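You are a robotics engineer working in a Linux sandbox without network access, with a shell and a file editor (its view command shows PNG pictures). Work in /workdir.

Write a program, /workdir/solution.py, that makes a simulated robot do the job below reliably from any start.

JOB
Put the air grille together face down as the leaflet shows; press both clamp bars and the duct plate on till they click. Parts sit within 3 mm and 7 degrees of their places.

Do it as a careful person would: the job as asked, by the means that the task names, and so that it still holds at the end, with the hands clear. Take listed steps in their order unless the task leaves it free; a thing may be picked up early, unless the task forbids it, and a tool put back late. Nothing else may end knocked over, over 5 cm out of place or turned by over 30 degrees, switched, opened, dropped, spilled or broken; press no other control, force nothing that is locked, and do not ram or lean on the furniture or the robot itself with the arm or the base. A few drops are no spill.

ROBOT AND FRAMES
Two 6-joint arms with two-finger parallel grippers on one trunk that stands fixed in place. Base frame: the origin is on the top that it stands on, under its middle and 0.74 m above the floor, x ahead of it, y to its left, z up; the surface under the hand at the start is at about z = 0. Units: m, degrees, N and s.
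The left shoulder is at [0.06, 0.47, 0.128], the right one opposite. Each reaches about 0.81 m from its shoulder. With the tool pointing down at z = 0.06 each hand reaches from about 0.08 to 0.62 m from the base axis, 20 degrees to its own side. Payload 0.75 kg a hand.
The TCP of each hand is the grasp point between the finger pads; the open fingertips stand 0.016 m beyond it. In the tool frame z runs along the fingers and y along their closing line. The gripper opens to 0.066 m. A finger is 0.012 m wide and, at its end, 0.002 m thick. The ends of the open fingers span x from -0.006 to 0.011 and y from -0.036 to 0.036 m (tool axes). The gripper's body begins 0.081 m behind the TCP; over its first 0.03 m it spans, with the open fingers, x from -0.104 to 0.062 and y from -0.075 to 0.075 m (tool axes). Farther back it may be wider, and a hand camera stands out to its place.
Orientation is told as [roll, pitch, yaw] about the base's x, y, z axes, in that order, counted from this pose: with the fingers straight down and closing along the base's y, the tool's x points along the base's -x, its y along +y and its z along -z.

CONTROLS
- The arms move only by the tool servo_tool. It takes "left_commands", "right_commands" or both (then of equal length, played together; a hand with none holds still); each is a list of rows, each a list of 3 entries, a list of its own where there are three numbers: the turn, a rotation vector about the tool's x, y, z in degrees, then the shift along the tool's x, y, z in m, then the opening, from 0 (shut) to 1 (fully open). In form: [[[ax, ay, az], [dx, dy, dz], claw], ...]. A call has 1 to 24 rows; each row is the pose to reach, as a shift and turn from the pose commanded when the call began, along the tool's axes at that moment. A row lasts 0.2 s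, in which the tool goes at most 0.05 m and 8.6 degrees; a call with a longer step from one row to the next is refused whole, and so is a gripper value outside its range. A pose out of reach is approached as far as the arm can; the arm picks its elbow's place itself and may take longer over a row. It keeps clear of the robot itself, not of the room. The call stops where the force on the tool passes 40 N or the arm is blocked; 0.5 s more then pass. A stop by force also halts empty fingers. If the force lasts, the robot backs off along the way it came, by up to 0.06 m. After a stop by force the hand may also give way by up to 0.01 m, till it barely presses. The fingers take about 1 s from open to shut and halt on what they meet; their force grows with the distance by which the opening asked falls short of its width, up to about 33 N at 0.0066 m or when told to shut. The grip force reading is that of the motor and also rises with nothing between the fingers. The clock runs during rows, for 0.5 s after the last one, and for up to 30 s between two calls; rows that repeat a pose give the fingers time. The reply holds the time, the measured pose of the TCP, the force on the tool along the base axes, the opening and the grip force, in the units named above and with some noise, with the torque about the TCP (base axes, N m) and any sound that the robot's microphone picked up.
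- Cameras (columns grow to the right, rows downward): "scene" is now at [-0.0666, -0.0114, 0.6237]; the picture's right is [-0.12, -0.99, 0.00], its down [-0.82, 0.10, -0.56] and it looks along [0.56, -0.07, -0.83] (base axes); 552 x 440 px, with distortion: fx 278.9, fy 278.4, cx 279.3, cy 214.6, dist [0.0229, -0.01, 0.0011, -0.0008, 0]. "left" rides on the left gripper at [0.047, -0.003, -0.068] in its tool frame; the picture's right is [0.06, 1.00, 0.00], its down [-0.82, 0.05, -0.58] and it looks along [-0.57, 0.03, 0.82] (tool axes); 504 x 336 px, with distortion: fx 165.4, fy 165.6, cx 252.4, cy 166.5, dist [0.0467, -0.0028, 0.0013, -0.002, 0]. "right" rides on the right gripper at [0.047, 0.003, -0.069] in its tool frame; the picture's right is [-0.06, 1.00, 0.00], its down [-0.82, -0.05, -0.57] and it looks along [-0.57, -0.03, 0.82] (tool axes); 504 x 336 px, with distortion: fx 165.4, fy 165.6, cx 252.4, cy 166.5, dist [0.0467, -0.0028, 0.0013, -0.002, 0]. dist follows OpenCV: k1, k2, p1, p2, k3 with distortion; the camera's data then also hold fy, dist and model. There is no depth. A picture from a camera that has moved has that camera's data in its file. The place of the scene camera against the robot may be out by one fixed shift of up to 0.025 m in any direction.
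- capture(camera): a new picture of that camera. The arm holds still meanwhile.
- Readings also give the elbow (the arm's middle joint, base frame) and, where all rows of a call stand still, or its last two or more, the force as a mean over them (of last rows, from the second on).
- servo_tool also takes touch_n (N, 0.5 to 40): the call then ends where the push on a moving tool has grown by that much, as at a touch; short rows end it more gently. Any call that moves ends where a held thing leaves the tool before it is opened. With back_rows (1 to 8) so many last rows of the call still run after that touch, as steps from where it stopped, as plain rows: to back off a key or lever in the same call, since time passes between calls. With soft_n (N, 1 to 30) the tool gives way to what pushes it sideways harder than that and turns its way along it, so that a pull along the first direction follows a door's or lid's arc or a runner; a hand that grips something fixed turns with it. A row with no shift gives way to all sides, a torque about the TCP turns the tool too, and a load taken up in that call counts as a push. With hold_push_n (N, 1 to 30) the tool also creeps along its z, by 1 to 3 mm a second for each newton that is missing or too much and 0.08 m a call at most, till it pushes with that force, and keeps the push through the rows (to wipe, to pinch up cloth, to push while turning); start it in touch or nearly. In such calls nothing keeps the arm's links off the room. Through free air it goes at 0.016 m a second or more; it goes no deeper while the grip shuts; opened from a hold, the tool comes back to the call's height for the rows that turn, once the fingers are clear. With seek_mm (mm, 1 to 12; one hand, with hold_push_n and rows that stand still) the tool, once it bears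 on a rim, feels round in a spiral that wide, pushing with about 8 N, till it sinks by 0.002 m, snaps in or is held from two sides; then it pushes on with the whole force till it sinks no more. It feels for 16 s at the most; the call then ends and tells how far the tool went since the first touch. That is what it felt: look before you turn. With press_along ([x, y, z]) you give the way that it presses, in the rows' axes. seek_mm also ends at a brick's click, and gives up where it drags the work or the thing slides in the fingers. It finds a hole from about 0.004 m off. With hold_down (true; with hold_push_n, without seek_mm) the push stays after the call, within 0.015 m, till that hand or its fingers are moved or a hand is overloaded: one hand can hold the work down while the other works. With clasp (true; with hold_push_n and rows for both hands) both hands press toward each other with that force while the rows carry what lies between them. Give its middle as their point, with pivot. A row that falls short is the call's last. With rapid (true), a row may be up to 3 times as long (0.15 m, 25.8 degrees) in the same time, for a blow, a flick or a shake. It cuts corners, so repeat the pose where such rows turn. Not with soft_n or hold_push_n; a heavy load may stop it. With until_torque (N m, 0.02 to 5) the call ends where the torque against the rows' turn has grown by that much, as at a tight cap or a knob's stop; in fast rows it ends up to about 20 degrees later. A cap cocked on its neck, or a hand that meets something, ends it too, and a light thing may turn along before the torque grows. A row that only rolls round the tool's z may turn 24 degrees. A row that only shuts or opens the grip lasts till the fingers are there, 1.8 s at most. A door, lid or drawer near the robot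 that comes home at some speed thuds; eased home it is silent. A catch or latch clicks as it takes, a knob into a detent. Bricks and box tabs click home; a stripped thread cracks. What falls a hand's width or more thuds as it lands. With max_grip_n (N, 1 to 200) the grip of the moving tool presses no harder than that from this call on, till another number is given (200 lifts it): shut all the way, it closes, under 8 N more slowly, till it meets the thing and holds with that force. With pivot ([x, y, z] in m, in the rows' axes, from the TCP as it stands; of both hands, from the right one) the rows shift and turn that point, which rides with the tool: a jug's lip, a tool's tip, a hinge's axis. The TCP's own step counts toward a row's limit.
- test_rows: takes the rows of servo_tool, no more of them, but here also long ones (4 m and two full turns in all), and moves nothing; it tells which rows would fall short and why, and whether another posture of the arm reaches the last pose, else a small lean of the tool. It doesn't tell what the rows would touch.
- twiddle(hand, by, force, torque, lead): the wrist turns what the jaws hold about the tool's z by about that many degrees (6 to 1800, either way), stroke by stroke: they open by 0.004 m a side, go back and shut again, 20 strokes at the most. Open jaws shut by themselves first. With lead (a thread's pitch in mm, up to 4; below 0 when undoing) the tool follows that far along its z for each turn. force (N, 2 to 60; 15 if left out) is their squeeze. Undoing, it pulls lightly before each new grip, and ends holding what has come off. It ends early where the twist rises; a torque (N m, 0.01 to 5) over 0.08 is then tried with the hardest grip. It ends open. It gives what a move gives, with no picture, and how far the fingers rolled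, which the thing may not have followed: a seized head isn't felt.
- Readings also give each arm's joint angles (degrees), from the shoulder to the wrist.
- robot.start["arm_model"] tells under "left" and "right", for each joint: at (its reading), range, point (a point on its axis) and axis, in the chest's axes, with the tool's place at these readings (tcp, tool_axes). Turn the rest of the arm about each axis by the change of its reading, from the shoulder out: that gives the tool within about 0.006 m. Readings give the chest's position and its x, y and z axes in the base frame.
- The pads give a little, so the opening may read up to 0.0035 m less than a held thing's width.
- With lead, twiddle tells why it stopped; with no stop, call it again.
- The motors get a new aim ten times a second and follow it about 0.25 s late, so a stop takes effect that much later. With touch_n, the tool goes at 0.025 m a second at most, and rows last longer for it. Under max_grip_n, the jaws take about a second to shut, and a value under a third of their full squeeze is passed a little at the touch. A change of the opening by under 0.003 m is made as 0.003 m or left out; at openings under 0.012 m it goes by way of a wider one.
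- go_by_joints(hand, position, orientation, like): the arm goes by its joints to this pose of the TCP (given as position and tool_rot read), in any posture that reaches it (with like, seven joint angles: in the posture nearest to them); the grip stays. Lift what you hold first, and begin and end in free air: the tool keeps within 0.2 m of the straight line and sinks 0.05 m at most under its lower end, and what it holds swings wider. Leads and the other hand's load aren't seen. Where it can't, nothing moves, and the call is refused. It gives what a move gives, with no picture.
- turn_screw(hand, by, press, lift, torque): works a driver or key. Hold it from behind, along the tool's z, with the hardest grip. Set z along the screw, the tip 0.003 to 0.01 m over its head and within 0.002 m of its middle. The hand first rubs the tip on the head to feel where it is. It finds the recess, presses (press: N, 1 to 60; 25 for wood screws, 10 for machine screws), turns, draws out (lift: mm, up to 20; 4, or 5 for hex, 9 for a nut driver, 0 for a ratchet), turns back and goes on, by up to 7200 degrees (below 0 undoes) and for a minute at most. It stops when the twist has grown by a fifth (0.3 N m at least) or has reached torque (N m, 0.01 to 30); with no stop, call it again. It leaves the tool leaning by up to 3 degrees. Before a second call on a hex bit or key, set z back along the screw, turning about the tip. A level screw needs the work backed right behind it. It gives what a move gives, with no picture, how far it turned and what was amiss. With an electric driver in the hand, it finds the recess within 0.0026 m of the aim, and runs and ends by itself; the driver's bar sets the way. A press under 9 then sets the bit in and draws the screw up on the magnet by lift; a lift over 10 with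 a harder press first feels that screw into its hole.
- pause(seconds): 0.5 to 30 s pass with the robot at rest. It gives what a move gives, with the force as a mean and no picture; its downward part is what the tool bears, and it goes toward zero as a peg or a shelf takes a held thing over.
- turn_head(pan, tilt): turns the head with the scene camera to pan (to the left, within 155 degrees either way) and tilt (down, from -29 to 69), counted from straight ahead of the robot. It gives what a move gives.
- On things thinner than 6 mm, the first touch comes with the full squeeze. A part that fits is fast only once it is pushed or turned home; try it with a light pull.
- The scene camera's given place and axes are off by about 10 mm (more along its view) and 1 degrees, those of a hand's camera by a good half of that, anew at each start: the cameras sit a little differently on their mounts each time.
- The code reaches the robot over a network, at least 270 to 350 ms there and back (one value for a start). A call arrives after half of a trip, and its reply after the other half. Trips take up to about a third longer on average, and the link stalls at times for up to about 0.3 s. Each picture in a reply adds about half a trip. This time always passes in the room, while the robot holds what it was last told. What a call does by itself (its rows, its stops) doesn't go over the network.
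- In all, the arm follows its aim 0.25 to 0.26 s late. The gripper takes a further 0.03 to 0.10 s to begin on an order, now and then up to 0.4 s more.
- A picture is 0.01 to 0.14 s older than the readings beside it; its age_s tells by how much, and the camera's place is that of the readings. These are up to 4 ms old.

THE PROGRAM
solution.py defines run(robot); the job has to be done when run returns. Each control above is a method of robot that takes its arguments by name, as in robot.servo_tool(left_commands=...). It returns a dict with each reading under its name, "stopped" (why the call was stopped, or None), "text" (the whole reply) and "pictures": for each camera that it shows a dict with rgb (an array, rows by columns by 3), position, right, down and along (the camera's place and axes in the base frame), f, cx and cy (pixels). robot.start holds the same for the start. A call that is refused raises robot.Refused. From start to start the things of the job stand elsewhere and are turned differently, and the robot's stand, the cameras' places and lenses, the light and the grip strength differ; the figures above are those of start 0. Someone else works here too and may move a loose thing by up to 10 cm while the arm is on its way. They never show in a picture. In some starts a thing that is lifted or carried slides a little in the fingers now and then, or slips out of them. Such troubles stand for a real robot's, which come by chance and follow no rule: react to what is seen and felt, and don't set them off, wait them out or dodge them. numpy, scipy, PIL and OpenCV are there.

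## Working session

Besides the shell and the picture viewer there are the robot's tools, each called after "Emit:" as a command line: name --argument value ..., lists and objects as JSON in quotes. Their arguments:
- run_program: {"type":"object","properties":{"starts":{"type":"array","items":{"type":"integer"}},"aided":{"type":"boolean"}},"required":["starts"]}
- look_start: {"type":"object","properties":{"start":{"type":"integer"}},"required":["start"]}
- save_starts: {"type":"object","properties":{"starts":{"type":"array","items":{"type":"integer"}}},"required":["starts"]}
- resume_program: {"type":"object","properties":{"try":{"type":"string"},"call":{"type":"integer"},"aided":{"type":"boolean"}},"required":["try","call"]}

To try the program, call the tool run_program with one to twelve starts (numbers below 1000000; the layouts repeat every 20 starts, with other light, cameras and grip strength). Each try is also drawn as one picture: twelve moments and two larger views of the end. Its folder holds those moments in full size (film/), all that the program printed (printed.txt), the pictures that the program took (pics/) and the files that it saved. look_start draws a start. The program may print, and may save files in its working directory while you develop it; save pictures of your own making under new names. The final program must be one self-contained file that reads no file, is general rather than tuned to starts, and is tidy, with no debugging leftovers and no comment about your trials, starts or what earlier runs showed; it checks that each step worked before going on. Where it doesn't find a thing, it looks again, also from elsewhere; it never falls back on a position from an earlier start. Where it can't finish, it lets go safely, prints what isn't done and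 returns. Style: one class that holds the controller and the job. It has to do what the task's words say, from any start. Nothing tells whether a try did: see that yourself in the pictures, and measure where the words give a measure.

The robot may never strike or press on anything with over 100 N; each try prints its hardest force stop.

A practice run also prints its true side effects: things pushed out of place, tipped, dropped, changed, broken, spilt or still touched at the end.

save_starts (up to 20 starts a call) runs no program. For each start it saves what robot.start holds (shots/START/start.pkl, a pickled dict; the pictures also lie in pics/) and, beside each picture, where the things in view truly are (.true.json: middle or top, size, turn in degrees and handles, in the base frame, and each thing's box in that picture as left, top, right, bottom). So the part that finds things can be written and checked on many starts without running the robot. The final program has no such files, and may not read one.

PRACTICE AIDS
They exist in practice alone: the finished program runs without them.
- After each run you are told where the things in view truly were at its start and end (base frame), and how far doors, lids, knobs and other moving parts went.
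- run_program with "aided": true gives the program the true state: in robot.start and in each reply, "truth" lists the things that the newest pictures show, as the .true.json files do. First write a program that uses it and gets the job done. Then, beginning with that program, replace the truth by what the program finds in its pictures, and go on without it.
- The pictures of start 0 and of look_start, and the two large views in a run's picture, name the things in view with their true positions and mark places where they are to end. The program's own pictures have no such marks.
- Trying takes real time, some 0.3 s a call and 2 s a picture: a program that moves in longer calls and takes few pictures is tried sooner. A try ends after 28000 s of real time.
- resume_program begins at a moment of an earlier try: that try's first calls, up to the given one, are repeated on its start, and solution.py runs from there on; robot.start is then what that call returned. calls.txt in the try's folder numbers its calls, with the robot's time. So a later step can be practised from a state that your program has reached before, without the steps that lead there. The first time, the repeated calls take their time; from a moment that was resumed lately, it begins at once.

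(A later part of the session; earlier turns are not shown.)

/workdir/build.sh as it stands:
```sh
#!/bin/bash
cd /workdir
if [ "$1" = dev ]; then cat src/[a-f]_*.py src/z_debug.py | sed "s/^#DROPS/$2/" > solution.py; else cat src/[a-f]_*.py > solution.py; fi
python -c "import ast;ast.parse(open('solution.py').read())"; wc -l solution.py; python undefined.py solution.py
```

```bash
cd /workdir && ./build.sh && sed -n 1,420p solution.py
```

```text
1461 solution.py
undefined []
no attr [] unused methods [] unused globals [] long []
"""Puts the air grille together: slats, clamp bars, filter cassette, duct plate, draught shutter.

Every part is a small solid model whose edges are fitted to the camera pictures. A part in the
hand is steered into place by measuring it and its seat in one and the same picture.
Lengths are in millimetres and angles in degrees, except in the calls to the robot.
"""
import re
from functools import partial
from itertools import product
from types import SimpleNamespace as Record

import cv2
import numpy as np
from numpy.linalg import inv, norm
from scipy.optimize import least_squares
from scipy.spatial import ConvexHull
from scipy.spatial.transform import Rotation


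# ---------------------------------------------------------------- poses (4 x 4 matrices)

def pose(position=(0, 0, 0), turn=(0, 0, 0)):
    """A pose from a position and a rotation vector."""
    T = np.eye(4)
    T[:3, :3] = cv2.Rodrigues(np.radians(np.array(turn, float)))[0]
    T[:3, 3] = position
    return T


def flat(x=0, y=0, z=0, yaw=0):
    return pose((x, y, z), (0, 0, yaw))


def unpose(T):
    """Position and rotation vector as six numbers."""
    return np.r_[T[:3, 3], Rotation.from_matrix(T[:3, :3]).as_rotvec(degrees=True)]


def apply(T, points):
    return np.asarray(points, float) @ T[:3, :3].T + T[:3, 3]


def yaw_of(T):
    return np.degrees(np.arctan2(T[1, 0], T[0, 0]))


def wrap(angle, period=360):
    return (angle + period / 2) % period - period / 2


def level(T, z=None):
    """The same pose without its tilt."""
    return flat(T[0, 3], T[1, 3], T[2, 3] if z is None else z, yaw_of(T))

# ---------------------------------------------------------------- solid models

PAINT = dict(table=(170, 150, 125), board=(185, 145, 95), white=(220, 212, 198), black=(55, 53, 50),
             orange=(200, 100, 62), teal=(72, 125, 115), mesh=(68, 65, 61), steel=(150, 150, 150),
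             flap=(90, 90, 90), shadow=(60, 58, 55))


def box(paint, xs, ys, zs):
    return [(np.array([(x, y, z) for x in xs for y in ys for z in zs], float), paint)]


def prism(paint, section, axis, ends):
    return [(np.array([np.insert(p, axis, e) for p in np.array(section, float) for e in ends]), paint)]


def disc(paint, radius, zs, sides=24):
    angles = np.arange(sides) * 2 * np.pi / sides
    return prism(paint, radius * np.c_[np.cos(angles), np.sin(angles)], 2, zs)


def ring(paint, radii, zs, sides=24):
    angles = np.array([0, 0, 1, 1]) * 2 * np.pi / sides
    section = np.tile(radii, 2)[:, None] * np.c_[np.cos(angles), np.sin(angles)]
    return around(prism(paint, section, 2, zs), sides)


def moved(solids, T):
    return [(apply(T, corners), paint) for corners, paint in solids]


def around(solids, copies):
    return [s for k in range(copies) for s in moved(solids, flat(yaw=360 * k / copies))]


def model(solids, spacing=2.5):
    """Convex solids as face planes for ray casting, with points spread along their edges."""
    faces, points, spans = [], [], []
    for corners, _ in solids:
        planes = ConvexHull(corners).equations
        planes = planes[np.unique(planes.round(5) + 0.0, axis=0, return_index=True)[1]]
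        faces.append(planes)
        on = (abs(corners @ planes[:, :3].T + planes[:, 3]) < 1e-4).astype(int)
        for i, j in np.argwhere(np.triu(on @ on.T == 2, 1)):
            count = max(1, int(norm(corners[j] - corners[i]) / spacing))
            span = (corners[j] - corners[i]) / count
            points += [corners[i] + (k + 0.5) * span for k in range(count)]
            spans += [span] * count
    # The few edges across a long thin part are all that tells where it ends, so they count for more.
    spans = np.array(spans)
    lengthwise = abs(spans[:, 0]) > abs(spans[:, 1:]).max(1)
    crosswise = abs(spans[:, 1]) > abs(spans[:, ::2]).max(1)
    emphasis = np.where(crosswise, np.clip(lengthwise.sum() / max(3 * crosswise.sum(), 1), 1, 16), 1)
    most = max(map(len, faces))
    middles = np.array([corners.mean(0) for corners, _ in solids])
    return Record(solids=solids, planes=np.array([np.resize(f, (most, 4)) for f in faces]),
                  points=np.array(points), spans=spans, emphasis=emphasis, middles=middles,
                  radii=np.array([norm(c - m, axis=1).max() for (c, _), m in zip(solids, middles)]),
                  colours=np.array([PAINT[paint] for _, paint in solids], float))


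def only(shape, keep):
    """The model with just some of its edge points."""
    return Record(**{**vars(shape), **{key: vars(shape)[key][keep] for key in ('points', 'spans', 'emphasis')}})


def buried(bodies, points):
    """How many of the points lie inside (model, pose) bodies."""
    return sum((np.einsum('ijk,lk->lij', shape.planes, np.c_[points, np.ones(len(points))] @ inv(T).T) < 0)
               .all(2).any(1).sum() for shape, T in bodies)


def cast(bodies, eye, rays):
    """Depth, colour and normal where unit rays from the eye first meet (model, pose) bodies."""
    depth = np.full(len(rays), np.inf)
    colour, normal = np.zeros((2, len(rays), 3))
    for shape, T in bodies:
        origin, local = apply(inv(T), eye), rays @ T[:3, :3]
        towards = shape.middles - origin
        ray, solid = np.nonzero((towards ** 2).sum(1) - (local @ towards.T) ** 2 < shape.radii ** 2)
        planes = shape.planes[solid]
        slope = np.einsum('ijk,ik->ij', planes[..., :3], local[ray]) + 1e-12
        reach = -(shape.planes[..., :3] @ origin + shape.planes[..., 3])[solid] / slope
        entries = np.where(slope < 0, reach, -np.inf)
        entry = entries.max(1)
        hit = np.flatnonzero((entry > 0) & (entry < np.where(slope > 0, reach, np.inf).min(1))
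                             & (entry < depth[ray]))
        hit = hit[np.argsort(-entry[hit])]
        depth[ray[hit]] = entry[hit]
        colour[ray[hit]] = shape.colours[solid[hit]]
        normal[ray[hit]] = planes[hit, entries[hit].argmax(1), :3] @ T[:3, :3].T
    return depth, colour, normal


# ---------------------------------------------------------------- the parts (origin: middle of the underside)

def frame_solids():
    """The slots run along x; the combs and the seats of the clamp bars lie at x = -50 and 50."""
    wall = prism('white', [(80, 3), (84, 3), (84, 44), (81.1, 44), (80, 40)], 0, (-84, 84))
    solids = around(wall + box('white', (-105, 105), (80, 105), (0, 3)), 4)
    comb = box('black', (45, 55), (-80, 80), (3, 4))
    for y in range(-70, 71, 20):
        tooth = [(y + s * w, z) for s in (-1, 1) for w, z in ((7.85, 4), (7.85, 12), (5.85, 16))]
        comb += prism('black', tooth, 0, (45, 55))
    for ys in ((-80, -74), (74, 80)):
        comb += box('black', (43.35, 56.65), ys, (12, 24))
        for s in (-1, 1):
            post = [(50 + s * w, z) for w, z in ((6.65, 12), (10.35, 12), (10.35, 33.4), (8.85, 33.4), (6.65, 29.9))]
            comb += prism('black', post, 1, ys)
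    return solids + around(comb, 2)


def cassette_solids():
    quarter = box('teal', (-79.2, 71.7), (71.7, 79.2), (0, 8.5)) + box('teal', (10, 71.7), (-2.9, 2.9), (1, 8.5))
    return around(quarter, 4) + disc('teal', 11, (1, 24)) + box('mesh', (-71.7, 71.7), (-71.7, 71.7), (1, 6))


def plate_solids():
    return (box('steel', (-88.5, 88.5), (-88.5, 88.5), (0, 11)) + ring('steel', (37.6, 40), (11, 46))
            + ring('steel', (33.3, 37.6), (11, 23.5)))


def shutter_solids():
    """The tab runs along x."""
    return (ring('white', (31.5, 36), (0, 18)) + disc('flap', 31.5, (1, 7))
            + box('white', (-31.5, 31.5), (-2, 2), (2, 18)) + box('white', (-17.5, 17.5), (-2, 2), (18, 38)))


def finger_solids(opening, whole=False):
    """The fingertips in the tool frame or, if `whole`, all of the fingers that the camera sees."""
    tip = ((-2.2, 8.0), (0.3, 1.2), 16)
    pieces = [[tip, ((-10.7, 13.4), (2.4, 11.8), -10)]]
    if whole:
        pieces = [[tip, ((-20, 18), (3.5, 21), -36), ((-45, 18), (4, 26), -85)],
                  [((-20, 17), (4, 22), -33), ((-20, 21), (4, 34), -42), ((-20, 21), (4, 42), -85)]]
    return [(np.array([(x, side * (opening / 2 + y), z) for xs, ys, z in piece for x in xs for y in ys]), 'black')
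            for piece in pieces for side in (-1, 1)]


def new_kind(name, solids, period, floor, **handling):
    """A sort of thing: it looks the same every `period` degrees and usually rests at height `floor`.

    The fingertips take it at `pinch`, from directions `every` so many degrees and with at least `lean`, open by
    `wide` before and by `loose` after; they then read about `thick`. It enters its seat with its underside at
    height `mouth`. `cue` weighs red, green and blue so that it stands out from its surroundings.
    """
    shape = model(solids)
    size = np.ptp(shape.points, axis=0)
    return Record(identity=object(), name=name, shape=shape, period=period, floor=floor, top=size[2],
                  ground='board' if floor else 'table', radius=norm(shape.points[:, :2], axis=1).max(),
                  slim=size[0] > 5 * size[1], **{'every': 180, 'lean': 0, 'mouth': 44, **handling})


WHITENESS, PALENESS, REDNESS, GLOW = (0, 0, 1), (-1, 0, 1), (2.5, -2.5, 0), (2.5, -2, 0)
SLAT = new_kind('slat', box('white', (-79, 79), (-1.5, 1.5), (0, 20)), 180, 9,
                pinch=(-35, 0, 8), lean=10, wide=22, loose=9, thick=1.8, cue=WHITENESS)
FLAT_SLAT = new_kind('slat', box('white', (-79, 79), (-10, 10), (0, 2.5)), 180, 0,
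                     pinch=(-35, 0, -3), wide=32, loose=30, thick=18.7, cue=WHITENESS)
BAR = new_kind('clamp bar', box('orange', (-79.5, 79.5), (-6, 6), (0, 10)), 180, 9,
               pinch=(-36, 0, 2), lean=10, wide=26, loose=20, thick=10.7, cue=GLOW)
SIDEWAYS_BAR = new_kind('clamp bar', box('orange', (-79.5, 79.5), (-5, 5), (0, 12)), 180, 9,
                        pinch=(-36, 0, 2), lean=10, wide=26, loose=20, thick=8.7, cue=GLOW)
CASSETTE = new_kind('filter cassette', cassette_solids(), 90, 9,
                    pinch=(0, 0, 11), every=15, wide=50, loose=36, thick=20.6)
PLATE = new_kind('duct plate', plate_solids(), 90, 9, pinch=(0, 38.8, 29), every=15, wide=26, loose=16, thick=2.2)
SHUTTER = new_kind('draught shutter', shutter_solids(), 180, 9,
                   pinch=(0, 0, 23), wide=30, loose=16, thick=3.8, mouth=82)
FRAME = new_kind('frame', frame_solids(), 180, 0, pinch=(0, 82, 32), every=90, wide=24, loose=20, thick=3)
RACK = new_kind('row of slats', [s for k in range(-3, 4) for s in moved(SLAT.shape.solids, flat(0, 28 * k))], 180, 9)
# What a long part becomes by a quarter turn about its length.
SLAT.rolled, FLAT_SLAT.rolled, BAR.rolled, SIDEWAYS_BAR.rolled = FLAT_SLAT, SLAT, SIDEWAYS_BAR, BAR


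def assembled(parts):
    """The frame with parts in it as one thing, without the edges that are lost in its shadows."""
    solids = list(FRAME.shape.solids)
    for part in parts:
        solids += moved(part.kind.shape.solids, part.seat)
        if part.kind is SLAT:
            solids += moved(box('shadow', (-81, 81), (-20, 20), (-4, -3.5)), part.seat)
        if part.kind is PLATE:
            solids += moved(ring('shadow', (37.4, 37.6), (11, 45.8)) + disc('shadow', 37.5, (11, 23.6)), part.seat)
    shape = model(solids)
    shape.emphasis[:] = 1
    x, y, z = shape.points.T
    inside, radius = np.maximum(abs(x), abs(y)) < 82, np.hypot(x, y)
    shaded = inside & (z < 20) & (y < max([part.seat[1, 3] + 8 for part in parts if part.kind is SLAT], default=-99))
    shiny = (radius < 41) & (z > 46) & ((z < 81.9) | (radius > 37.7))
    work = Record(**{**vars(FRAME), 'shape': only(shape, ~shaded & ~shiny & ((z > 0.6) | ~inside))})
    # Once a part covers the frame, the fingers find no room at its wall and take it by that part.
    cover, height = parts[-1].kind, parts[-1].seat[2, 3]
    if not cover.slim:
        vars(work).update({key: vars(cover)[key] for key in ('every', 'wide', 'loose', 'thick')},
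                          pinch=np.add(cover.pinch, (0, 0, height)), top=cover.top + height)
    return work

# ---------------------------------------------------------------- fitting models to pictures

CHANNELS = np.array([[0.3, 0.5, 0.2], [2.5, -2.5, 0], [0, 2.5, -2.5]])    # light, red-green, green-blue


def distort(view, points):
    """Pixels of points given in the camera's frame."""
    x, y = np.moveaxis(points[..., :2] / np.maximum(points[..., 2:], 1), -1, 0)
    k1, k2, p1, p2 = view.dist[:4]
    r = np.minimum(x * x + y * y, 6)
    gain = 1 + k1 * r + k2 * r * r
    return np.stack([x * gain + 2 * p1 * x * y + p2 * (r + 2 * x * x),
                     y * gain + 2 * p2 * x * y + p1 * (r + 2 * y * y)], -1) * view.focal + view.centre


def project(view, points):
    return distort(view, apply(inv(view.camera), points))


def rays_of(view, pixels):
    rays = np.c_[(pixels - view.centre) / view.focal, np.ones(len(pixels))]
    for _ in range(8):
        rays[:, :2] += 0.8 * (pixels - distort(view, 10 * rays)) / view.focal
    return rays @ view.camera[:3, :3].T / norm(rays, axis=1, keepdims=True)


def make_view(picture):
    """A picture with its lens and, as `camera`, its pose as the robot reports it."""
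    camera = np.eye(4)
    axes = np.transpose([picture['right'], picture['down'], picture['along']])
    camera[:3, :3] = Rotation.from_matrix(axes).as_matrix()
    camera[:3, 3] = 1000 * np.array(picture['position'])
    rgb = cv2.GaussianBlur(np.asarray(picture['rgb'], np.float32), (0, 0), 0.6)
    return Record(rgb=rgb, camera=camera, dist=picture['dist'], size=np.array(rgb.shape[1::-1]),
                  focal=np.array([picture['f'], picture['fy']]), centre=np.array([picture['cx'], picture['cy']]),
                  hidden=np.zeros(rgb.shape[:2], bool), explained=np.zeros((8, *rgb.shape[:2]), bool),
                  fingers=[], maps={})


def features(rgb):
    """Brightness and two colour differences, in a form that does not change with the exposure."""
    return np.log(rgb + 20) @ CHANNELS.T.astype(np.float32)


def bearing(vectors):
    """Directions in the picture, in sixteenths of a turn."""
    return np.arctan2(vectors[:, 1], vectors[:, 0]) * 8 / np.pi


def outline(view, shape, T, others=(), ground='table', clip=True):
    """The edges of a model at pose T that should show, and the step across each."""
    eye, points = view.camera[:3, 3], apply(T, shape.points)
    pixels = project(view, points)
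    seen = (points - eye) @ view.camera[:3, 2] > 10
    if clip:
        seen &= ((pixels > 3) & (pixels < view.size - 4)).all(1)
        seen[seen] = ~view.hidden[tuple(pixels[seen].round().astype(int).T[::-1])] | (shape.emphasis[seen] > 1)
    index = np.flatnonzero(seen)
    bodies = [(shape, T), *others, *(view.fingers if clip else ())]
    distance = norm(points[index] - eye, axis=1)
    free = cast(bodies, eye, (points[index] - eye) / distance[:, None])[0] > distance - 0.3
    index, distance = index[free], distance[free]
    along = project(view, apply(T, shape.points[index] + shape.spans[index] / 10)) - pixels[index]
    length = norm(along, axis=1) + 1e-9
    across = along[:, ::-1] * (-1, 1) / length[:, None]
    step, bend, joined, facing = 0, 0, True, 0
    for side in (-1, 1):
        rays = rays_of(view, pixels[index] + 0.6 * side * across)
        depth, colour, normal = cast(bodies, eye, rays)
        shade = 0.55 + 0.45 * np.maximum(normal @ T[:3, 2], 0) ** 2
        step = step + side * features(np.where(np.isinf(depth)[:, None], PAINT[ground], colour * shade[:, None]))
        near = abs(depth - distance) < 0.025 * distance
        joined = joined & near
        facing = facing + side * ((depth < 1.2 * distance) * (1 + normal @ T[:3, 2]) + near)
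        bend = bend + side * np.array([rays * np.minimum(depth, 1e4)[:, None], normal])
    # Inside corners and the line where a part stands lie in shadow: little brightness step shows there.
    shaded = joined & ((bend[0] * bend[1]).sum(1) < 0) | (shape.points[index, 2] < 0.1)
    step[shaded, 0] -= np.clip(step[shaded, 0], -0.55, 0.55)
    # The outline of an orange or teal part is told by its colour alone.
    coloured = abs(step[:, 1]) > 0.8
    step[coloured, 0] = 0
    contrast = norm(step, axis=1)
    keep = contrast > 0.25
    weight = np.minimum(10 * length, 4) * np.minimum(contrast, 0.7) * np.where(shaded, 0.4, 1)
    return Record(view=view, points=shape.points[index[keep]], pixels=pixels[index[keep]],
                  across=across[keep], step=step[keep] / contrast[keep, None], weight=weight[keep],
                  outward=-np.sign(facing[keep]), emphasis=(weight * shape.emphasis[index])[keep],
                  faint=np.where(coloured, 0.1, 0.05)[keep, None])


def explain(view, bodies):
    """Marks the edges of things that are known, by direction, so that they are not taken for another thing's."""
    marks = np.zeros(view.explained.shape, np.uint8)
    for shape, T in bodies:
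        edges = outline(view, shape, T, bodies)
        u, v = edges.pixels.round().astype(int).T
        for rounded in (np.floor, np.ceil):
            marks[rounded(bearing(edges.across)).astype(int) % 8, v, u] = 1
    view.explained = np.array([cv2.dilate(mark, np.ones((5, 5), np.uint8)) for mark in marks]) > 0
    view.maps.clear()


def crossings(edges, reach):
    """Offsets and strengths of the picture's steps of the expected kind across each edge point."""
    offsets = np.arange(-reach - 1.5, reach + 1.6, 0.5)
    grid = edges.pixels[:, None] + offsets[:, None] * edges.across[:, None]
    along = edges.across[:, None, ::-1] * (-1, 1)
    rgb = sum(cv2.remap(edges.view.rgb, (grid + k * along).astype(np.float32), None, cv2.INTER_CUBIC,
                        borderMode=cv2.BORDER_REPLICATE) for k in (-1, 0, 1)) / 3 + 20
    rgb = np.maximum(rgb, 10)
    light = rgb @ CHANNELS[0]
    profile = (rgb / light[..., None]) @ CHANNELS.T
    profile[..., 0] = light / light.mean(1, keepdims=True)
    change = profile[:, 2:] - profile[:, :-2]
    slope = np.einsum('ijk,ik->ij', change, edges.step)
    before, here, after = slope[:, :-2], slope[:, 1:-1], slope[:, 2:]
    u, v = np.moveaxis(np.clip(grid[:, 2:-2] + 0.5, 0, edges.view.size - 1).astype(int), -1, 0)
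    explained = edges.view.explained[bearing(edges.across).round().astype(int)[:, None] % 8, v, u]
    peak = (here > before) & (here >= after) & (here > 0) & ~explained
    fine = 0.25 * (before - after) / np.minimum(before - 2 * here + after, -1e-9)
    return offsets[2:-2] + fine * peak, peak * here ** 2 / (here ** 2 + edges.faint ** 2)


def refine(views, shape, T, slack, others=(), ground='table', prior=None, reaches=(6, 3, 2)):
    """Fits a model's pose to one or more pictures.

    `slack` is how far it may be from `prior` along and about each of the model's own axes.
    Gives the pose and, as its score, the share of the expected edges that were found.
    """
    prior, swell = T if prior is None else prior, 0
    # Glare and blur make a thin part look thicker by `swell` pixels, which must not pass for nearness.
    stiffness = np.diag(1 / np.square([*slack, 1 if shape.emphasis.max() > 1 else 0.01]))
    nudges = [pose(d[:3], d[3:]) for d in np.eye(6) * 0.01]
    for reach in reaches:
        outlines = [outline(view, shape, T, others, ground) for view in views]
        outlines = [edges for edges in outlines if len(edges.points) >= 8]
        if not outlines:
            return Record(pose=T, score=0.0)
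        offsets, strength = map(np.concatenate, zip(*(crossings(edges, reach) for edges in outlines)))
        weight, emphasis, outward = map(np.concatenate, zip(*((e.weight, e.emphasis, e.outward) for e in outlines)))

        def shift(at):
            moves = [((project(e.view, apply(at, e.points)) - e.pixels) * e.across).sum(1) for e in outlines]
            return np.concatenate(moves) + swell * outward

        for blur in np.geomspace(reach / 2, max(reach / 6, 0.45), 6):
            now = shift(T)
            gaps = offsets - now[:, None]
            votes = strength * np.exp(-0.5 * (gaps / blur) ** 2)
            weights = emphasis / (votes.sum(1) + 0.15) / (8 * blur ** 2)
            rates = np.transpose([(shift(T @ nudge) - now) / 0.01 for nudge in nudges] + [outward])
            certainty = rates.T @ (rates * (weights * votes.sum(1))[:, None]) + stiffness
            pull = rates.T @ (weights * (votes * gaps).sum(1)) - stiffness @ [*unpose(inv(prior) @ T), swell]
            change = np.linalg.solve(certainty, pull)
            T, swell = T @ pose(change[:3], change[3:6]), swell + change[6]
    found = (strength * np.exp(-0.5 * ((offsets - shift(T)[:, None]) / 0.7) ** 2)).max(1)
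    return Record(pose=T, score=np.average(found, weights=emphasis) * min(weight.sum() / len(views) / 60, 1))


def step_maps(view, tolerance):
    """For each channel and 16 directions: how clear a rising step lies within `tolerance` pixels."""
    if tolerance not in view.maps:
        image = cv2.GaussianBlur(features(view.rgb), (0, 0), 0.6)
        dx, dy = (cv2.Sobel(image, cv2.CV_32F, *order, scale=1 / 8) for order in ((1, 0), (0, 1)))
        size = np.hypot(dx, dy)
        clear = size ** 2 / (size ** 2 + 0.05 ** 2) * ~view.hidden[..., None]
        kernel = cv2.getStructuringElement(cv2.MORPH_ELLIPSE, (2 * tolerance + 1,) * 2)
        maps = []
        for k, angle in enumerate(np.arange(16, dtype=np.float32) * np.float32(np.pi / 8)):
            match = np.maximum((dx * np.cos(angle) + dy * np.sin(angle)) / (size + 1e-6), 0) ** 8
            match[view.explained[k % 8]] = 0
```

```bash
cd /workdir && sed -n 421,860p solution.py
```

```text
            maps.append(cv2.GaussianBlur(cv2.dilate(clear * match, kernel), (0, 0), 1))
        view.maps[tolerance] = np.array(maps)
    return view.maps[tolerance]


def sweep(views, shape, T, shifts, tolerance, others=(), ground='table'):
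    """How well the model matches at pose T moved by each of the shifts."""
    outlines = [outline(view, shape, T, others, ground, clip=False) for view in views]
    hopeful = np.arange(len(shifts))
    for count in (40 // len(views), 160 // len(views)):
        matches, weight = 0, 0.2 * count * len(views)
        for edges in (edges for edges in outlines if len(edges.points) >= 8):
            view, total = edges.view, np.cumsum(edges.emphasis)
            pick = np.searchsorted(total, (np.arange(count) + 0.5) / count * total[-1])
            channel = abs(edges.step[pick]).argmax(1)
            direction = bearing(edges.across[pick] * np.sign(edges.step[pick, channel])[:, None]).round().astype(int)
            points = apply(inv(view.camera) @ T, edges.points[pick]) + (shifts[hopeful] @ view.camera[:3, :3])[:, None]
            pixels = distort(view, points.astype(np.float32))
            inside = ((pixels > 0) & (pixels < view.size - 1)).all(2)
            u, v = np.moveaxis(np.clip(pixels + 0.5, 0, view.size - 1).astype(int), -1, 0)
            inside &= ~view.hidden[v, u]
            matches = matches + (step_maps(view, tolerance)[direction % 16, v, u, channel] * inside).sum(1)
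            weight = weight + inside.sum(1)
        scores = np.zeros(len(shifts))
        scores[hopeful] = matches / weight
        hopeful = np.argsort(-scores)[:max(50, len(shifts) // 12)]
    return scores


def search(views, kind, around, reach, turn, slack, others=(), tries=2, heights=(0,), tilts=((0, 0),)):
    """Fits of a thing that lies within `reach` and `turn` of the pose `around`, best first.

    `others` are the bodies that may hide it; `heights` and `tilts` are further ways in which it may be off.
    """
    distance = np.mean([norm((around - view.camera)[:3, 3]) for view in views])
    tolerance = 2 if distance > 400 else 3
    step = tolerance * distance / views[0].focal[0]
    tiles = int(np.ceil(reach / (0.25 * distance)))
    grid = np.linspace(-1, 1, 2 * int(np.ceil(reach / tiles / step)) + 1) * reach / tiles
    shifts = np.array(list(product(grid, grid, heights))) @ around[:3, :3].T
    middles = (2 * np.arange(tiles) + 1) * reach / tiles - reach
    turn = min(turn, kind.period / 2)
    yaws = np.linspace(-turn, turn, 1 + 2 * int(turn / min(np.degrees(2 * step / kind.radius), 15) + 0.7))
    candidates = []
    for x, y, yaw, tilt in product(middles, middles, yaws if len(yaws) > 1 else [0], tilts):
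        T = around @ flat(x, y, 0, yaw) @ pose(turn=(*tilt, 0))
        scores = sweep(views, kind.shape, T, shifts, tolerance, others if reach < 100 else (), kind.ground)
        candidates += [(scores[i], pose(shifts[i]) @ T) for i in np.argsort(-scores)[:40]]
    starts = []
    for score, T in sorted(candidates, key=lambda c: -c[0]):
        if len(starts) < tries and score > 0.15 and all(gap(kind, T, S) > 4 * step for S in starts):
            starts.append(T)
    near = reach <= 15
    if near:
        starts += [around @ flat(x) for x in ((0, -5, 5) if kind.slim else (0,))]
    reaches = (2 * tolerance + 1, 4, 3, 2)
    fits = [refine(views, kind.shape, T, slack, others, kind.ground, around if near else T, reaches) for T in starts]
    distinct = []
    for fit in sorted(fits, key=lambda fit: 0.004 * near * gap(kind, fit.pose, around) - fit.score):
        if kind.name == BAR.name and max(tints(views, kind, fit.pose, REDNESS)) < 0.42:
            continue
        if all(gap(kind, fit.pose, better.pose) > 8 for better in distinct):
            distinct.append(fit)
    return distinct


def gap(kind, A, B):
    """How far apart two poses of a thing lie on the table, at its rim."""
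    return norm(A[:2, 3] - B[:2, 3]) + kind.radius * abs(np.radians(wrap(yaw_of(A) - yaw_of(B), kind.period))) / 2


def tints(views, kind, T, cue):
    """How much more of a colour the top of a long part has than most of the picture, wherever it shows."""
    found = []
    for view in views:
        pixels = project(view, apply(T, [(x, 0, kind.top) for x in range(-70, 71, 10)]))
        u, v = np.clip(pixels.round(), 0, view.size - 1).astype(int).T
        colour = np.where(view.hidden, np.nan, np.log(view.rgb + 20) @ np.float32(cue))
        if not view.hidden[v, u].all():
            found.append(np.nanmedian(colour[v, u]) - np.nanmedian(colour[::4, ::4]))
    return found or [0]


def follow_ends(view, kind, T, lengthwise):
    """Corrects the pose of a slat or bar in the fingers (its x pointing away) from where its ends show.

    Its far end tells best how it has turned about the pads, its near end how far it has slid `lengthwise`.
    """
    cue = np.log(view.rgb + 20) @ np.float32(kind.cue)
    length, width, top = kind.shape.points.max(0)
    pads, pitches, shifts = pose(np.add(kind.pinch, (0, 0, 3))), np.arange(-24, 24.1, 0.25), np.arange(-6, 6.1, 0.25)
    poses = np.array([T @ pads @ pose(turn=(0, pitch, 0)) @ inv(pads) for pitch in pitches])
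    poses = poses[:, None] @ [flat(shift) for shift in shifts]

    def across(x, z, *pixels):
        """The cue on the part and on both sides of it, some columns and rows from a place on it."""
        left, right = (project(view, (poses @ (x, y, z, 1))[..., :3]) + pixels for y in (width, -width))
        beside = (right - left) * (0.5 + 2 / norm(right - left, axis=2, keepdims=True))
        return np.array([cv2.remap(cue, np.float32((left + right) / 2 + side * beside), None, cv2.INTER_LINEAR,
                                   borderValue=np.nan) for side in (0, -1, 1)])

    def clear(cues, faint):
        """How clearly the first of the cues stands out from the others."""
        rise = np.nan_to_num(cues[0] - np.max(cues[1:], 0)).clip(0)
        return rise ** 2 / (rise ** 2 + faint ** 2) * (1 + 0.2 * np.minimum(rise, 0.5))

    far = np.max([clear([*across(length, top, aside, -1.5), across(length, top, aside, 1.5)[0]], 0.04)
                  * np.mean([clear(across(length - back, top, aside, 0), 0.04) for back in (7, 16, 26, 40)], 0)
                  for aside in (-1.2, 0, 1.2)], 0)
    near = -(shifts / (5 if lengthwise else 2.5)) ** 2
    if apply(T, (-length, 0, 0))[2] > FRAME.top - 2:
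        end = across(-length, 0, 0, 1.5)
        near = near + clear([end[0], end[1:].min(0), across(-length, 0, 0, -1.5)[0]], 0.07)
    if kind is SLAT and apply(T, (-length, 0, top))[2] > FRAME.top - 2:
        near = near + clear([across(-length, top, 0, rows)[0] for rows in (1.5, -1.5)], 0.07) / 2
    doubt = abs(pitches) / 120 + np.minimum(abs(pitches) / 12, 0.25)
    total = 2.5 * np.maximum(far - 0.6, 0) + near / 2 - doubt[:, None]
    pitch, shift = np.unravel_index(total.argmax(), total.shape)
    return poses[pitch, shift if lengthwise else len(shifts) // 2]


def find_mount(view, hand, opening):
    """Where the camera really sits on the hand, from the outline of the fingertips."""
    side, lift = SIDE[hand], flat(z=11)
    nominal = flat(47, -3 * side, -68.8) @ pose(turn=(-2 * side, -35, 0)) @ flat(yaw=90 - 3.43 * side)
    tips = model(moved(finger_solids(opening), lift), 1)
    tips = only(tips, tips.points[:, 2] > 1.1)
    tips.emphasis[:] = 1
    T = view.camera @ inv(lift @ nominal)
    steps = np.arange(-21, 22, 1.5)
    shifts = np.array(list(product(steps, steps, steps[::2]))) @ view.camera[:3, :3].T
    T = pose(shifts[sweep([view], tips, T, shifts, 2).argmax()]) @ T
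    fit = refine([view], tips, T, (9, 9, 9, 0.5, 0.5, 0.5), reaches=(8, 5, 3, 2))
    return inv(fit.pose @ lift) @ view.camera


def hide_fingers(view, tool, opening):
    """Marks the part of a hand camera's picture that its own fingers cover."""
    view.fingers = [(model(finger_solids(opening, whole=True), 99), tool)]
    u, v = np.meshgrid(np.arange(1.5, view.size[0], 4), np.arange(1.5, view.size[1], 4))
    depth = cast(view.fingers, view.camera[:3, 3], rays_of(view, np.c_[u.ravel(), v.ravel()]))[0].reshape(u.shape)
    covered = cv2.resize(np.isfinite(depth).astype(np.uint8), tuple(view.size), interpolation=cv2.INTER_NEAREST)
    view.hidden = cv2.dilate(covered, np.ones((7, 7), np.uint8)) > 0

# ---------------------------------------------------------------- the arms

SIDE = dict(left=1, right=-1)
DOWN = pose(turn=(0, 180, 0))
UPPER_ARM, FOREARM, HAND = np.array([60, 0, 300]), 300, 199.7
OPEN = 66.0
LONGEST = 590           # the greatest distance from shoulder to wrist that is used
JOINT_RANGES = np.array([(-170, -100, 5, -170, -100, -168), (170, 68, 171, 170, 123, 168)])
HAND_BALLS = np.array([(-62, 0, -120), (10, -35, -120), (10, 35, -120), (45, 0, -95), (0, 0, -200), (0, 0, -45)])


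def shoulder(hand):
    return np.array([60, 470 * SIDE[hand], 128])


def tool_pose(hand, joints):
    waist, lift, elbow, roll, wrist, spin = joints
    s = -SIDE[hand]
    return (flat(*shoulder(hand), s * waist) @ pose(turn=(0, lift, 0)) @ pose(UPPER_ARM, (0, elbow - 90, 0))
            @ pose((FOREARM, 0, 0), (s * roll, 0, 0)) @ pose(turn=(0, wrist, 0))
            @ pose((HAND, 0, 0), (s * spin, 0, 0)) @ pose(turn=(0, 90, 0)))


def stretch(hand, T):
    """Distance from the shoulder to the wrist with the tool at T."""
    return norm(T[:3, 3] - HAND * T[:3, 2] - shoulder(hand))


def joint_angles(hand, T):
    wrist = T[:3, 3] - HAND * T[:3, 2] - shoulder(hand)
    upper, kink = norm(UPPER_ARM), np.arctan2(UPPER_ARM[0], UPPER_ARM[2])
    bend = np.arccos(np.clip((wrist @ wrist - upper ** 2 - FOREARM ** 2) / (2 * upper * FOREARM), -1, 1))
    lift = (np.arctan2(norm(wrist[:2]), wrist[2]) - kink
            - np.arctan2(FOREARM * np.sin(bend), upper + FOREARM * np.cos(bend)))
    waist, lift, elbow = np.degrees([np.arctan2(wrist[1], wrist[0]), lift, bend + kink])
    rest = inv(flat(yaw=waist) @ pose(turn=(0, lift + elbow - 90, 0))) @ T @ pose(turn=(0, -90, 0))
    roll, pitch, spin = Rotation.from_matrix(rest[:3, :3]).as_euler('XYX', degrees=True)
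    s = -SIDE[hand]
    return np.array([s * waist, lift, elbow, s * roll, pitch, s * spin])


def hand_at(position, yaw, lean=0):
    """The tool pointing down with its camera looking along `yaw`, its fingers leaning that way."""
    return flat(*position, yaw) @ pose(turn=(0, -lean, 0)) @ DOWN


def tips_at(position, yaw, lean=0):
    """As `hand_at`, with the position being that of the fingertips."""
    return hand_at(position, yaw, lean) @ pose((-3, 0, -16))


def raised(T, height):
    return pose((0, 0, height)) @ T


def withdrawn(T, distance):
    """The tool moved upwards within the plane of its fingers, clear of what is between them."""
    way = np.array([0, 0, 1]) - T[2, 1] * T[:3, 1]
    return pose(distance * way / norm(way)) @ T


def heading(hand, position):
    """The direction in which the arm points to reach a position."""
    x, y = position[:2] - shoulder(hand)[:2]
    return np.degrees(np.arctan2(y, x))


def joint_play(hand, T):
    """How far each joint has to be aimed off against its sag, and how far its friction holds it back."""
    out = norm((T[:3, 3] - HAND * T[:3, 2] - shoulder(hand))[:2]) - 200
    return (np.array([0, -0.35 - 0.0026 * out, -0.55, 0, 0, 0]),
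            np.array([0.27, 0.3 + 0.0015 * out, 0.5, 0.12, 0.17, 0.33]))


def between(A, B, share):
    step = unpose(inv(A) @ B) * share
    return A @ pose(step[:3], step[3:])


def joint_offsets(sightings):
    """The offsets of both arms' joint readings with which the things seen lie level and stay where they are."""
    def misfit(offsets):
        terms, earlier = [offsets / np.tile((1.7, 1, 1, 4, 4, 4), 2)], {}
        offsets = dict(zip(SIDE, offsets.reshape(2, 6)))
        for hand, thing, joints, in_tool in sightings:
            T = tool_pose(hand, joints + offsets[hand]) @ in_tool
            terms.append([(T[2, 3] - thing.kind.floor) / 1.5, *np.degrees(T[:2, 2]) / 0.35])
            before, seen_by = earlier.get(id(thing), (T, hand))
            step = unpose(inv(before) @ T)
            step[5] = wrap(step[5], thing.kind.period)
            terms.append(step[[0, 1, 5]] / ((1, 1, 0.4) if hand == seen_by else (3, 3, 2)))
            earlier[id(thing)] = T, hand
        return np.concatenate(terms)

    rough = least_squares(misfit, np.zeros(12), loss='soft_l1').x
    return dict(zip(SIDE, least_squares(misfit, rough, loss='cauchy', f_scale=2).x.reshape(2, 6)))


def hand_points(opening):
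    """Points on the fingers and under the camera and the rail, in the tool frame."""
    fingers = [(3 + x * (5 + 0.25 * up), side * (opening / 2 + out * (2 + 0.42 * up)), 16 - up)
               for x, side, out, up in product((-1, 1), (-1, 1), (0, 0.35, 0.7, 1), (6, 14, 24, 36))]
    return np.array(fingers + [(x, y, -62) for x, y in product((50, 65), (-20, 0, 20))])


def crowding(T, other=None):
    """How far a hand at T comes too near to the trunk, to what stands behind the work, or to another hand."""
    balls = apply(T, HAND_BALLS)
    trunk = 110 - norm(balls[:, :2], axis=1).min()
    ahead = (balls[:, 0] + 45 - 0.35 * balls[:, 2]).max() - max(T[0, 3], 440)
    beside = 0 if other is None else 115 - norm(balls[:, None] - apply(other, HAND_BALLS), axis=2).min()
    return max(trunk, 0) + max(beside, 0) + 0.3 * max(ahead, 0)


def within_reach(hand, T):
    """The pose, moved towards the shoulder or away from it as far as need be."""
    outward = (T[:3, 3] - HAND * T[:3, 2] - shoulder(hand)) * (1, 1, 0)
    T = pose(outward * max(150 / norm(outward) - 1, 0)) @ T
    while stretch(hand, T) > LONGEST:
        T = pose(-2 * outward / norm(outward)) @ T
    return T


def rows_needed(A, B, pace):
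    change = unpose(inv(A) @ B)
    return max(norm(change[:3]) / pace, norm(change[3:]) / 6, 1e-3)


def shares(A, B, pace):
    return np.linspace(0, 1, int(np.ceil(rows_needed(A, B, pace))) + 1)


# ---------------------------------------------------------------- the job

STEPS = ([(SLAT, flat(0, y, 4)) for y in range(-60, 61, 20)] + [(BAR, flat(x, 0, 24, 90)) for x in (-50, 50)]
         + [(CASSETTE, flat(z=34)), (PLATE, flat(z=36)), (SHUTTER, flat(z=59.5))])
OTHER = dict(left='right', right='left')
PARKING = dict(left=hand_at((250, 400, 210), -20), right=hand_at((250, -400, 210), 20))
MEETING = (290, 0, 140)                 # where one hand passes a part to the other
BETWEEN_SLATS = (-10, 0, 3.5)           # where a bar is held for pressing, so that no fingertip bears on a slat
TRUNK_ROOM = 140                        # how far from the trunk a hand stays while it looks around
SEARCH_PLACES = [flat(x, y) for y in (120, -120, 300, -300) for x in (230, 420)]
# Stands from which a hand looks at a place: back, aside and up from it, then its turn and lean.
ABOVE, CLOSE_ABOVE = (40, 0, 200, 0, 8), (40, 0, 150, 0, 8)
LEFT_AND_RIGHT = (40, 50, 190, -20, 8), (40, -50, 150, 20, 8)
ALL_ROUND = (70, 75, 130, -40, 12), (20, 0, 190, 0, 8), (70, -75, 130, 40, 12)
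# How far off an expected pose may be, along and about the thing's own axes.
SLID, LEVEL, TILTED = (3, 3, 0.05, 0.03, 0.03, 2), (10, 10, 3, 0.3, 0.3, 5), (10, 10, 6, 8, 8, 5)
PINCHED, SPOTTED, ROUGH = (10, 10, 6, 2, 8, 5), (30, 30, 10, 2, 2, 10), (30, 30, 10, 5, 5, 10)
FALLEN, FALLEN_BAR = (30, 30, 15, 20, 15, 10), (30, 30, 15, 2, 15, 10)


def expect(condition, trouble):
    """Breaks off the step in hand unless the condition holds."""
    if not condition:
        raise RuntimeError(trouble)


def new_thing(kind, T, strayed=False):
    """A thing at a pose; one that has `strayed` is only somewhere near it and may lie any way."""
    return Record(identity=object(), kind=kind, pose=T, strayed=strayed, tidy=not strayed, tries=0)


def grips(kind):
    """The ways to hold a thing (tool in the thing's frame), each with its lean."""
    return [(lean, flat(yaw=yaw) @ tips_at(np.multiply(kind.pinch, (1, side, 1)), 0, lean)) for lean, yaw, side in
            product(range(kind.lean, 26, 5), range(0, 360, kind.every), (1, -1) if kind.pinch[1] else (1,))]


def facing_away(part):
    """The turn that makes a held part's x point away from the hand's camera."""
    return flat(yaw=180 * (part.in_hand[0, 0] > 0))


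def bodies(things, without=None):
    return [(thing.kind.shape, thing.pose) for thing in things if thing not in (None, without)]


def side_of(T):
    return 'left' if T[1, 3] > 0 else 'right'


class GrilleJob:
    """The controller of both arms and the steps of the assembly."""

    def __init__(self, robot):
        self.robot = robot
        self.arms = {hand: Record(offsets=np.zeros(6), opening=OPEN, held=None, aim=None) for hand in SIDE}
        self.frame = None
        self.scene_shift = np.zeros(3)
        self.sightings = []
        self.loose = []
        self.placed = None
        self.fitted = []
        self.clicked = False
        self.strictness = 1
        self.note(robot.start)
        for hand, arm in self.arms.items():
            arm.mount = find_mount(make_view(robot.start['pictures'][hand]), hand, arm.width)

    # ------------------------------------------------------------ moving

    def note(self, reply):
        self.reply = reply
        for sound in re.findall(r'snap|pop', reply['text'].partition('heard')[2]):
            self.clicked = sound == 'snap'
        for hand, arm in self.arms.items():
            turn = Rotation.from_euler('xyz', reply[hand + '_tool_rot'], degrees=True).as_rotvec(degrees=True)
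            arm.read = pose(1000 * np.array(reply[hand + '_position']), turn) @ DOWN
            arm.width = 1000 * reply[hand + '_grip_width']
            if arm.held:
                arm.held.pose = self.tool(hand) @ arm.held.in_hand

    def tool(self, hand):
        """Where the tool really is: the joint readings corrected by their learnt offsets."""
        arm = self.arms[hand]
        return tool_pose(hand, joint_angles(hand, arm.read) + arm.offsets)

    def joints_for(self, hand, T):
        return joint_angles(hand, T) - self.arms[hand].offsets

    def reachable(self, hand, T, spare=0):
        if stretch(hand, T) > 604 - spare:
            return False
        joints = self.joints_for(hand, T)
        return (stretch(hand, tool_pose(hand, joints)) < LONGEST - spare
                and (JOINT_RANGES[0] + 3 < joints).all() and (joints < JOINT_RANGES[1] - 3).all())

    def take_hold(self, hand):
        """Commands an arm in free air to stay where it is, which makes the commanded pose known."""
        arm = self.arms[hand]
        arm.aim = tool_pose(hand, joint_angles(hand, arm.read) + joint_play(hand, arm.read)[0])
        turn = Rotation.from_matrix((arm.aim @ DOWN)[:3, :3]).as_euler('xyz', degrees=True)
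        self.note(self.robot.go_by_joints(hand=hand, position=list(arm.aim[:3, 3] / 1000), orientation=list(turn)))

    def send(self, hand, aims, **options):
        """Plays commanded poses as rows."""
        arm = self.arms[hand]
        for first in range(0, len(aims), 24):
            batch = aims[first:first + 24]
            steps = [unpose(inv(arm.aim) @ aim) for aim in batch]
            rows = [[list(step[3:]), list(step[:3] / 1000), arm.opening / OPEN] for step in steps]
            self.note(self.robot.servo_tool(**{hand + '_commands': rows}, **options))
            arm.aim = batch[-1]
            expect(not self.reply['stopped'], self.reply['stopped'])
            expect('out of reach' not in self.reply['text'], f'the {hand} arm fell short')
            if arm.held:
                expect(arm.width > arm.held.kind.thick - 1.4, f'the {arm.held.kind.name} has slipped out')

    def follow(self, hand, path, settle=2):
        """Runs through joint positions, aiming past the sag and the friction of each joint."""
        path, aims = np.clip(path, *JOINT_RANGES), []
        for before, joints in zip(path, path[1:]):
            sag, band = joint_play(hand, tool_pose(hand, joints))
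            aims.append(tool_pose(hand, joints + sag + band * np.clip((joints - before) / 0.03, -1, 1)))
        self.send(hand, aims + aims[-1:] * settle + [tool_pose(hand, path[-1] + sag)])

    def line(self, hand, start, goal, pace):
        return [self.joints_for(hand, between(start, goal, share)) for share in shares(start, goal, pace)]

    def glide(self, hand, goal, pace=15):
        """Goes straight to a pose."""
        self.follow(hand, self.line(hand, self.tool(hand), goal, pace))

    def rise(self, hand, height):
        self.glide(hand, within_reach(hand, withdrawn(self.tool(hand), height)))

    def travel(self, hand, goal, height=120):
        """Goes up to a safe height, swings over by the joints and comes down on a pose."""
        start = self.tool(hand)
        up, over = (within_reach(hand, raised(T, max(0, height - T[2, 3]))) for T in (start, goal))
        swing = np.linspace(self.joints_for(hand, up), self.joints_for(hand, over), 9)
        poses = [tool_pose(hand, joints) for joints in swing]
        count = np.ceil(8 * max(rows_needed(A, B, 35) for A, B in zip(poses, poses[1:]))) + 1
        self.follow(hand, self.line(hand, start, up, 25)[:-1] + list(np.linspace(swing[0], swing[-1], int(count)))
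                    + self.line(hand, over, goal, 25)[1:])

    def steady(self, hand, goal, tolerance=0.7):
        """Goes to a nearby pose and aims anew until the readings agree with it."""
        upright = level(goal @ DOWN)
        for _ in range(5):
            miss = unpose(inv(upright) @ self.tool(hand) @ inv(goal) @ upright)
            if (abs(miss) < tolerance * np.array([1, 1, 2, 1, 1, 0.6])).all():
                break
            self.glide(hand, goal)

    def grip(self, hand, opening):
        arm = self.arms[hand]
        arm.opening = opening
        self.send(hand, [arm.aim] * 3)

    def press(self, hand):
        """Pushes straight down, harder and harder until a click is heard, and eases off again."""
        still, down = [self.arms[hand].aim] * 12, list(-self.tool(hand)[2, :3])
        for force in (10, 14, 18, 22, 26, 30, 30):
            if not self.clicked:
```

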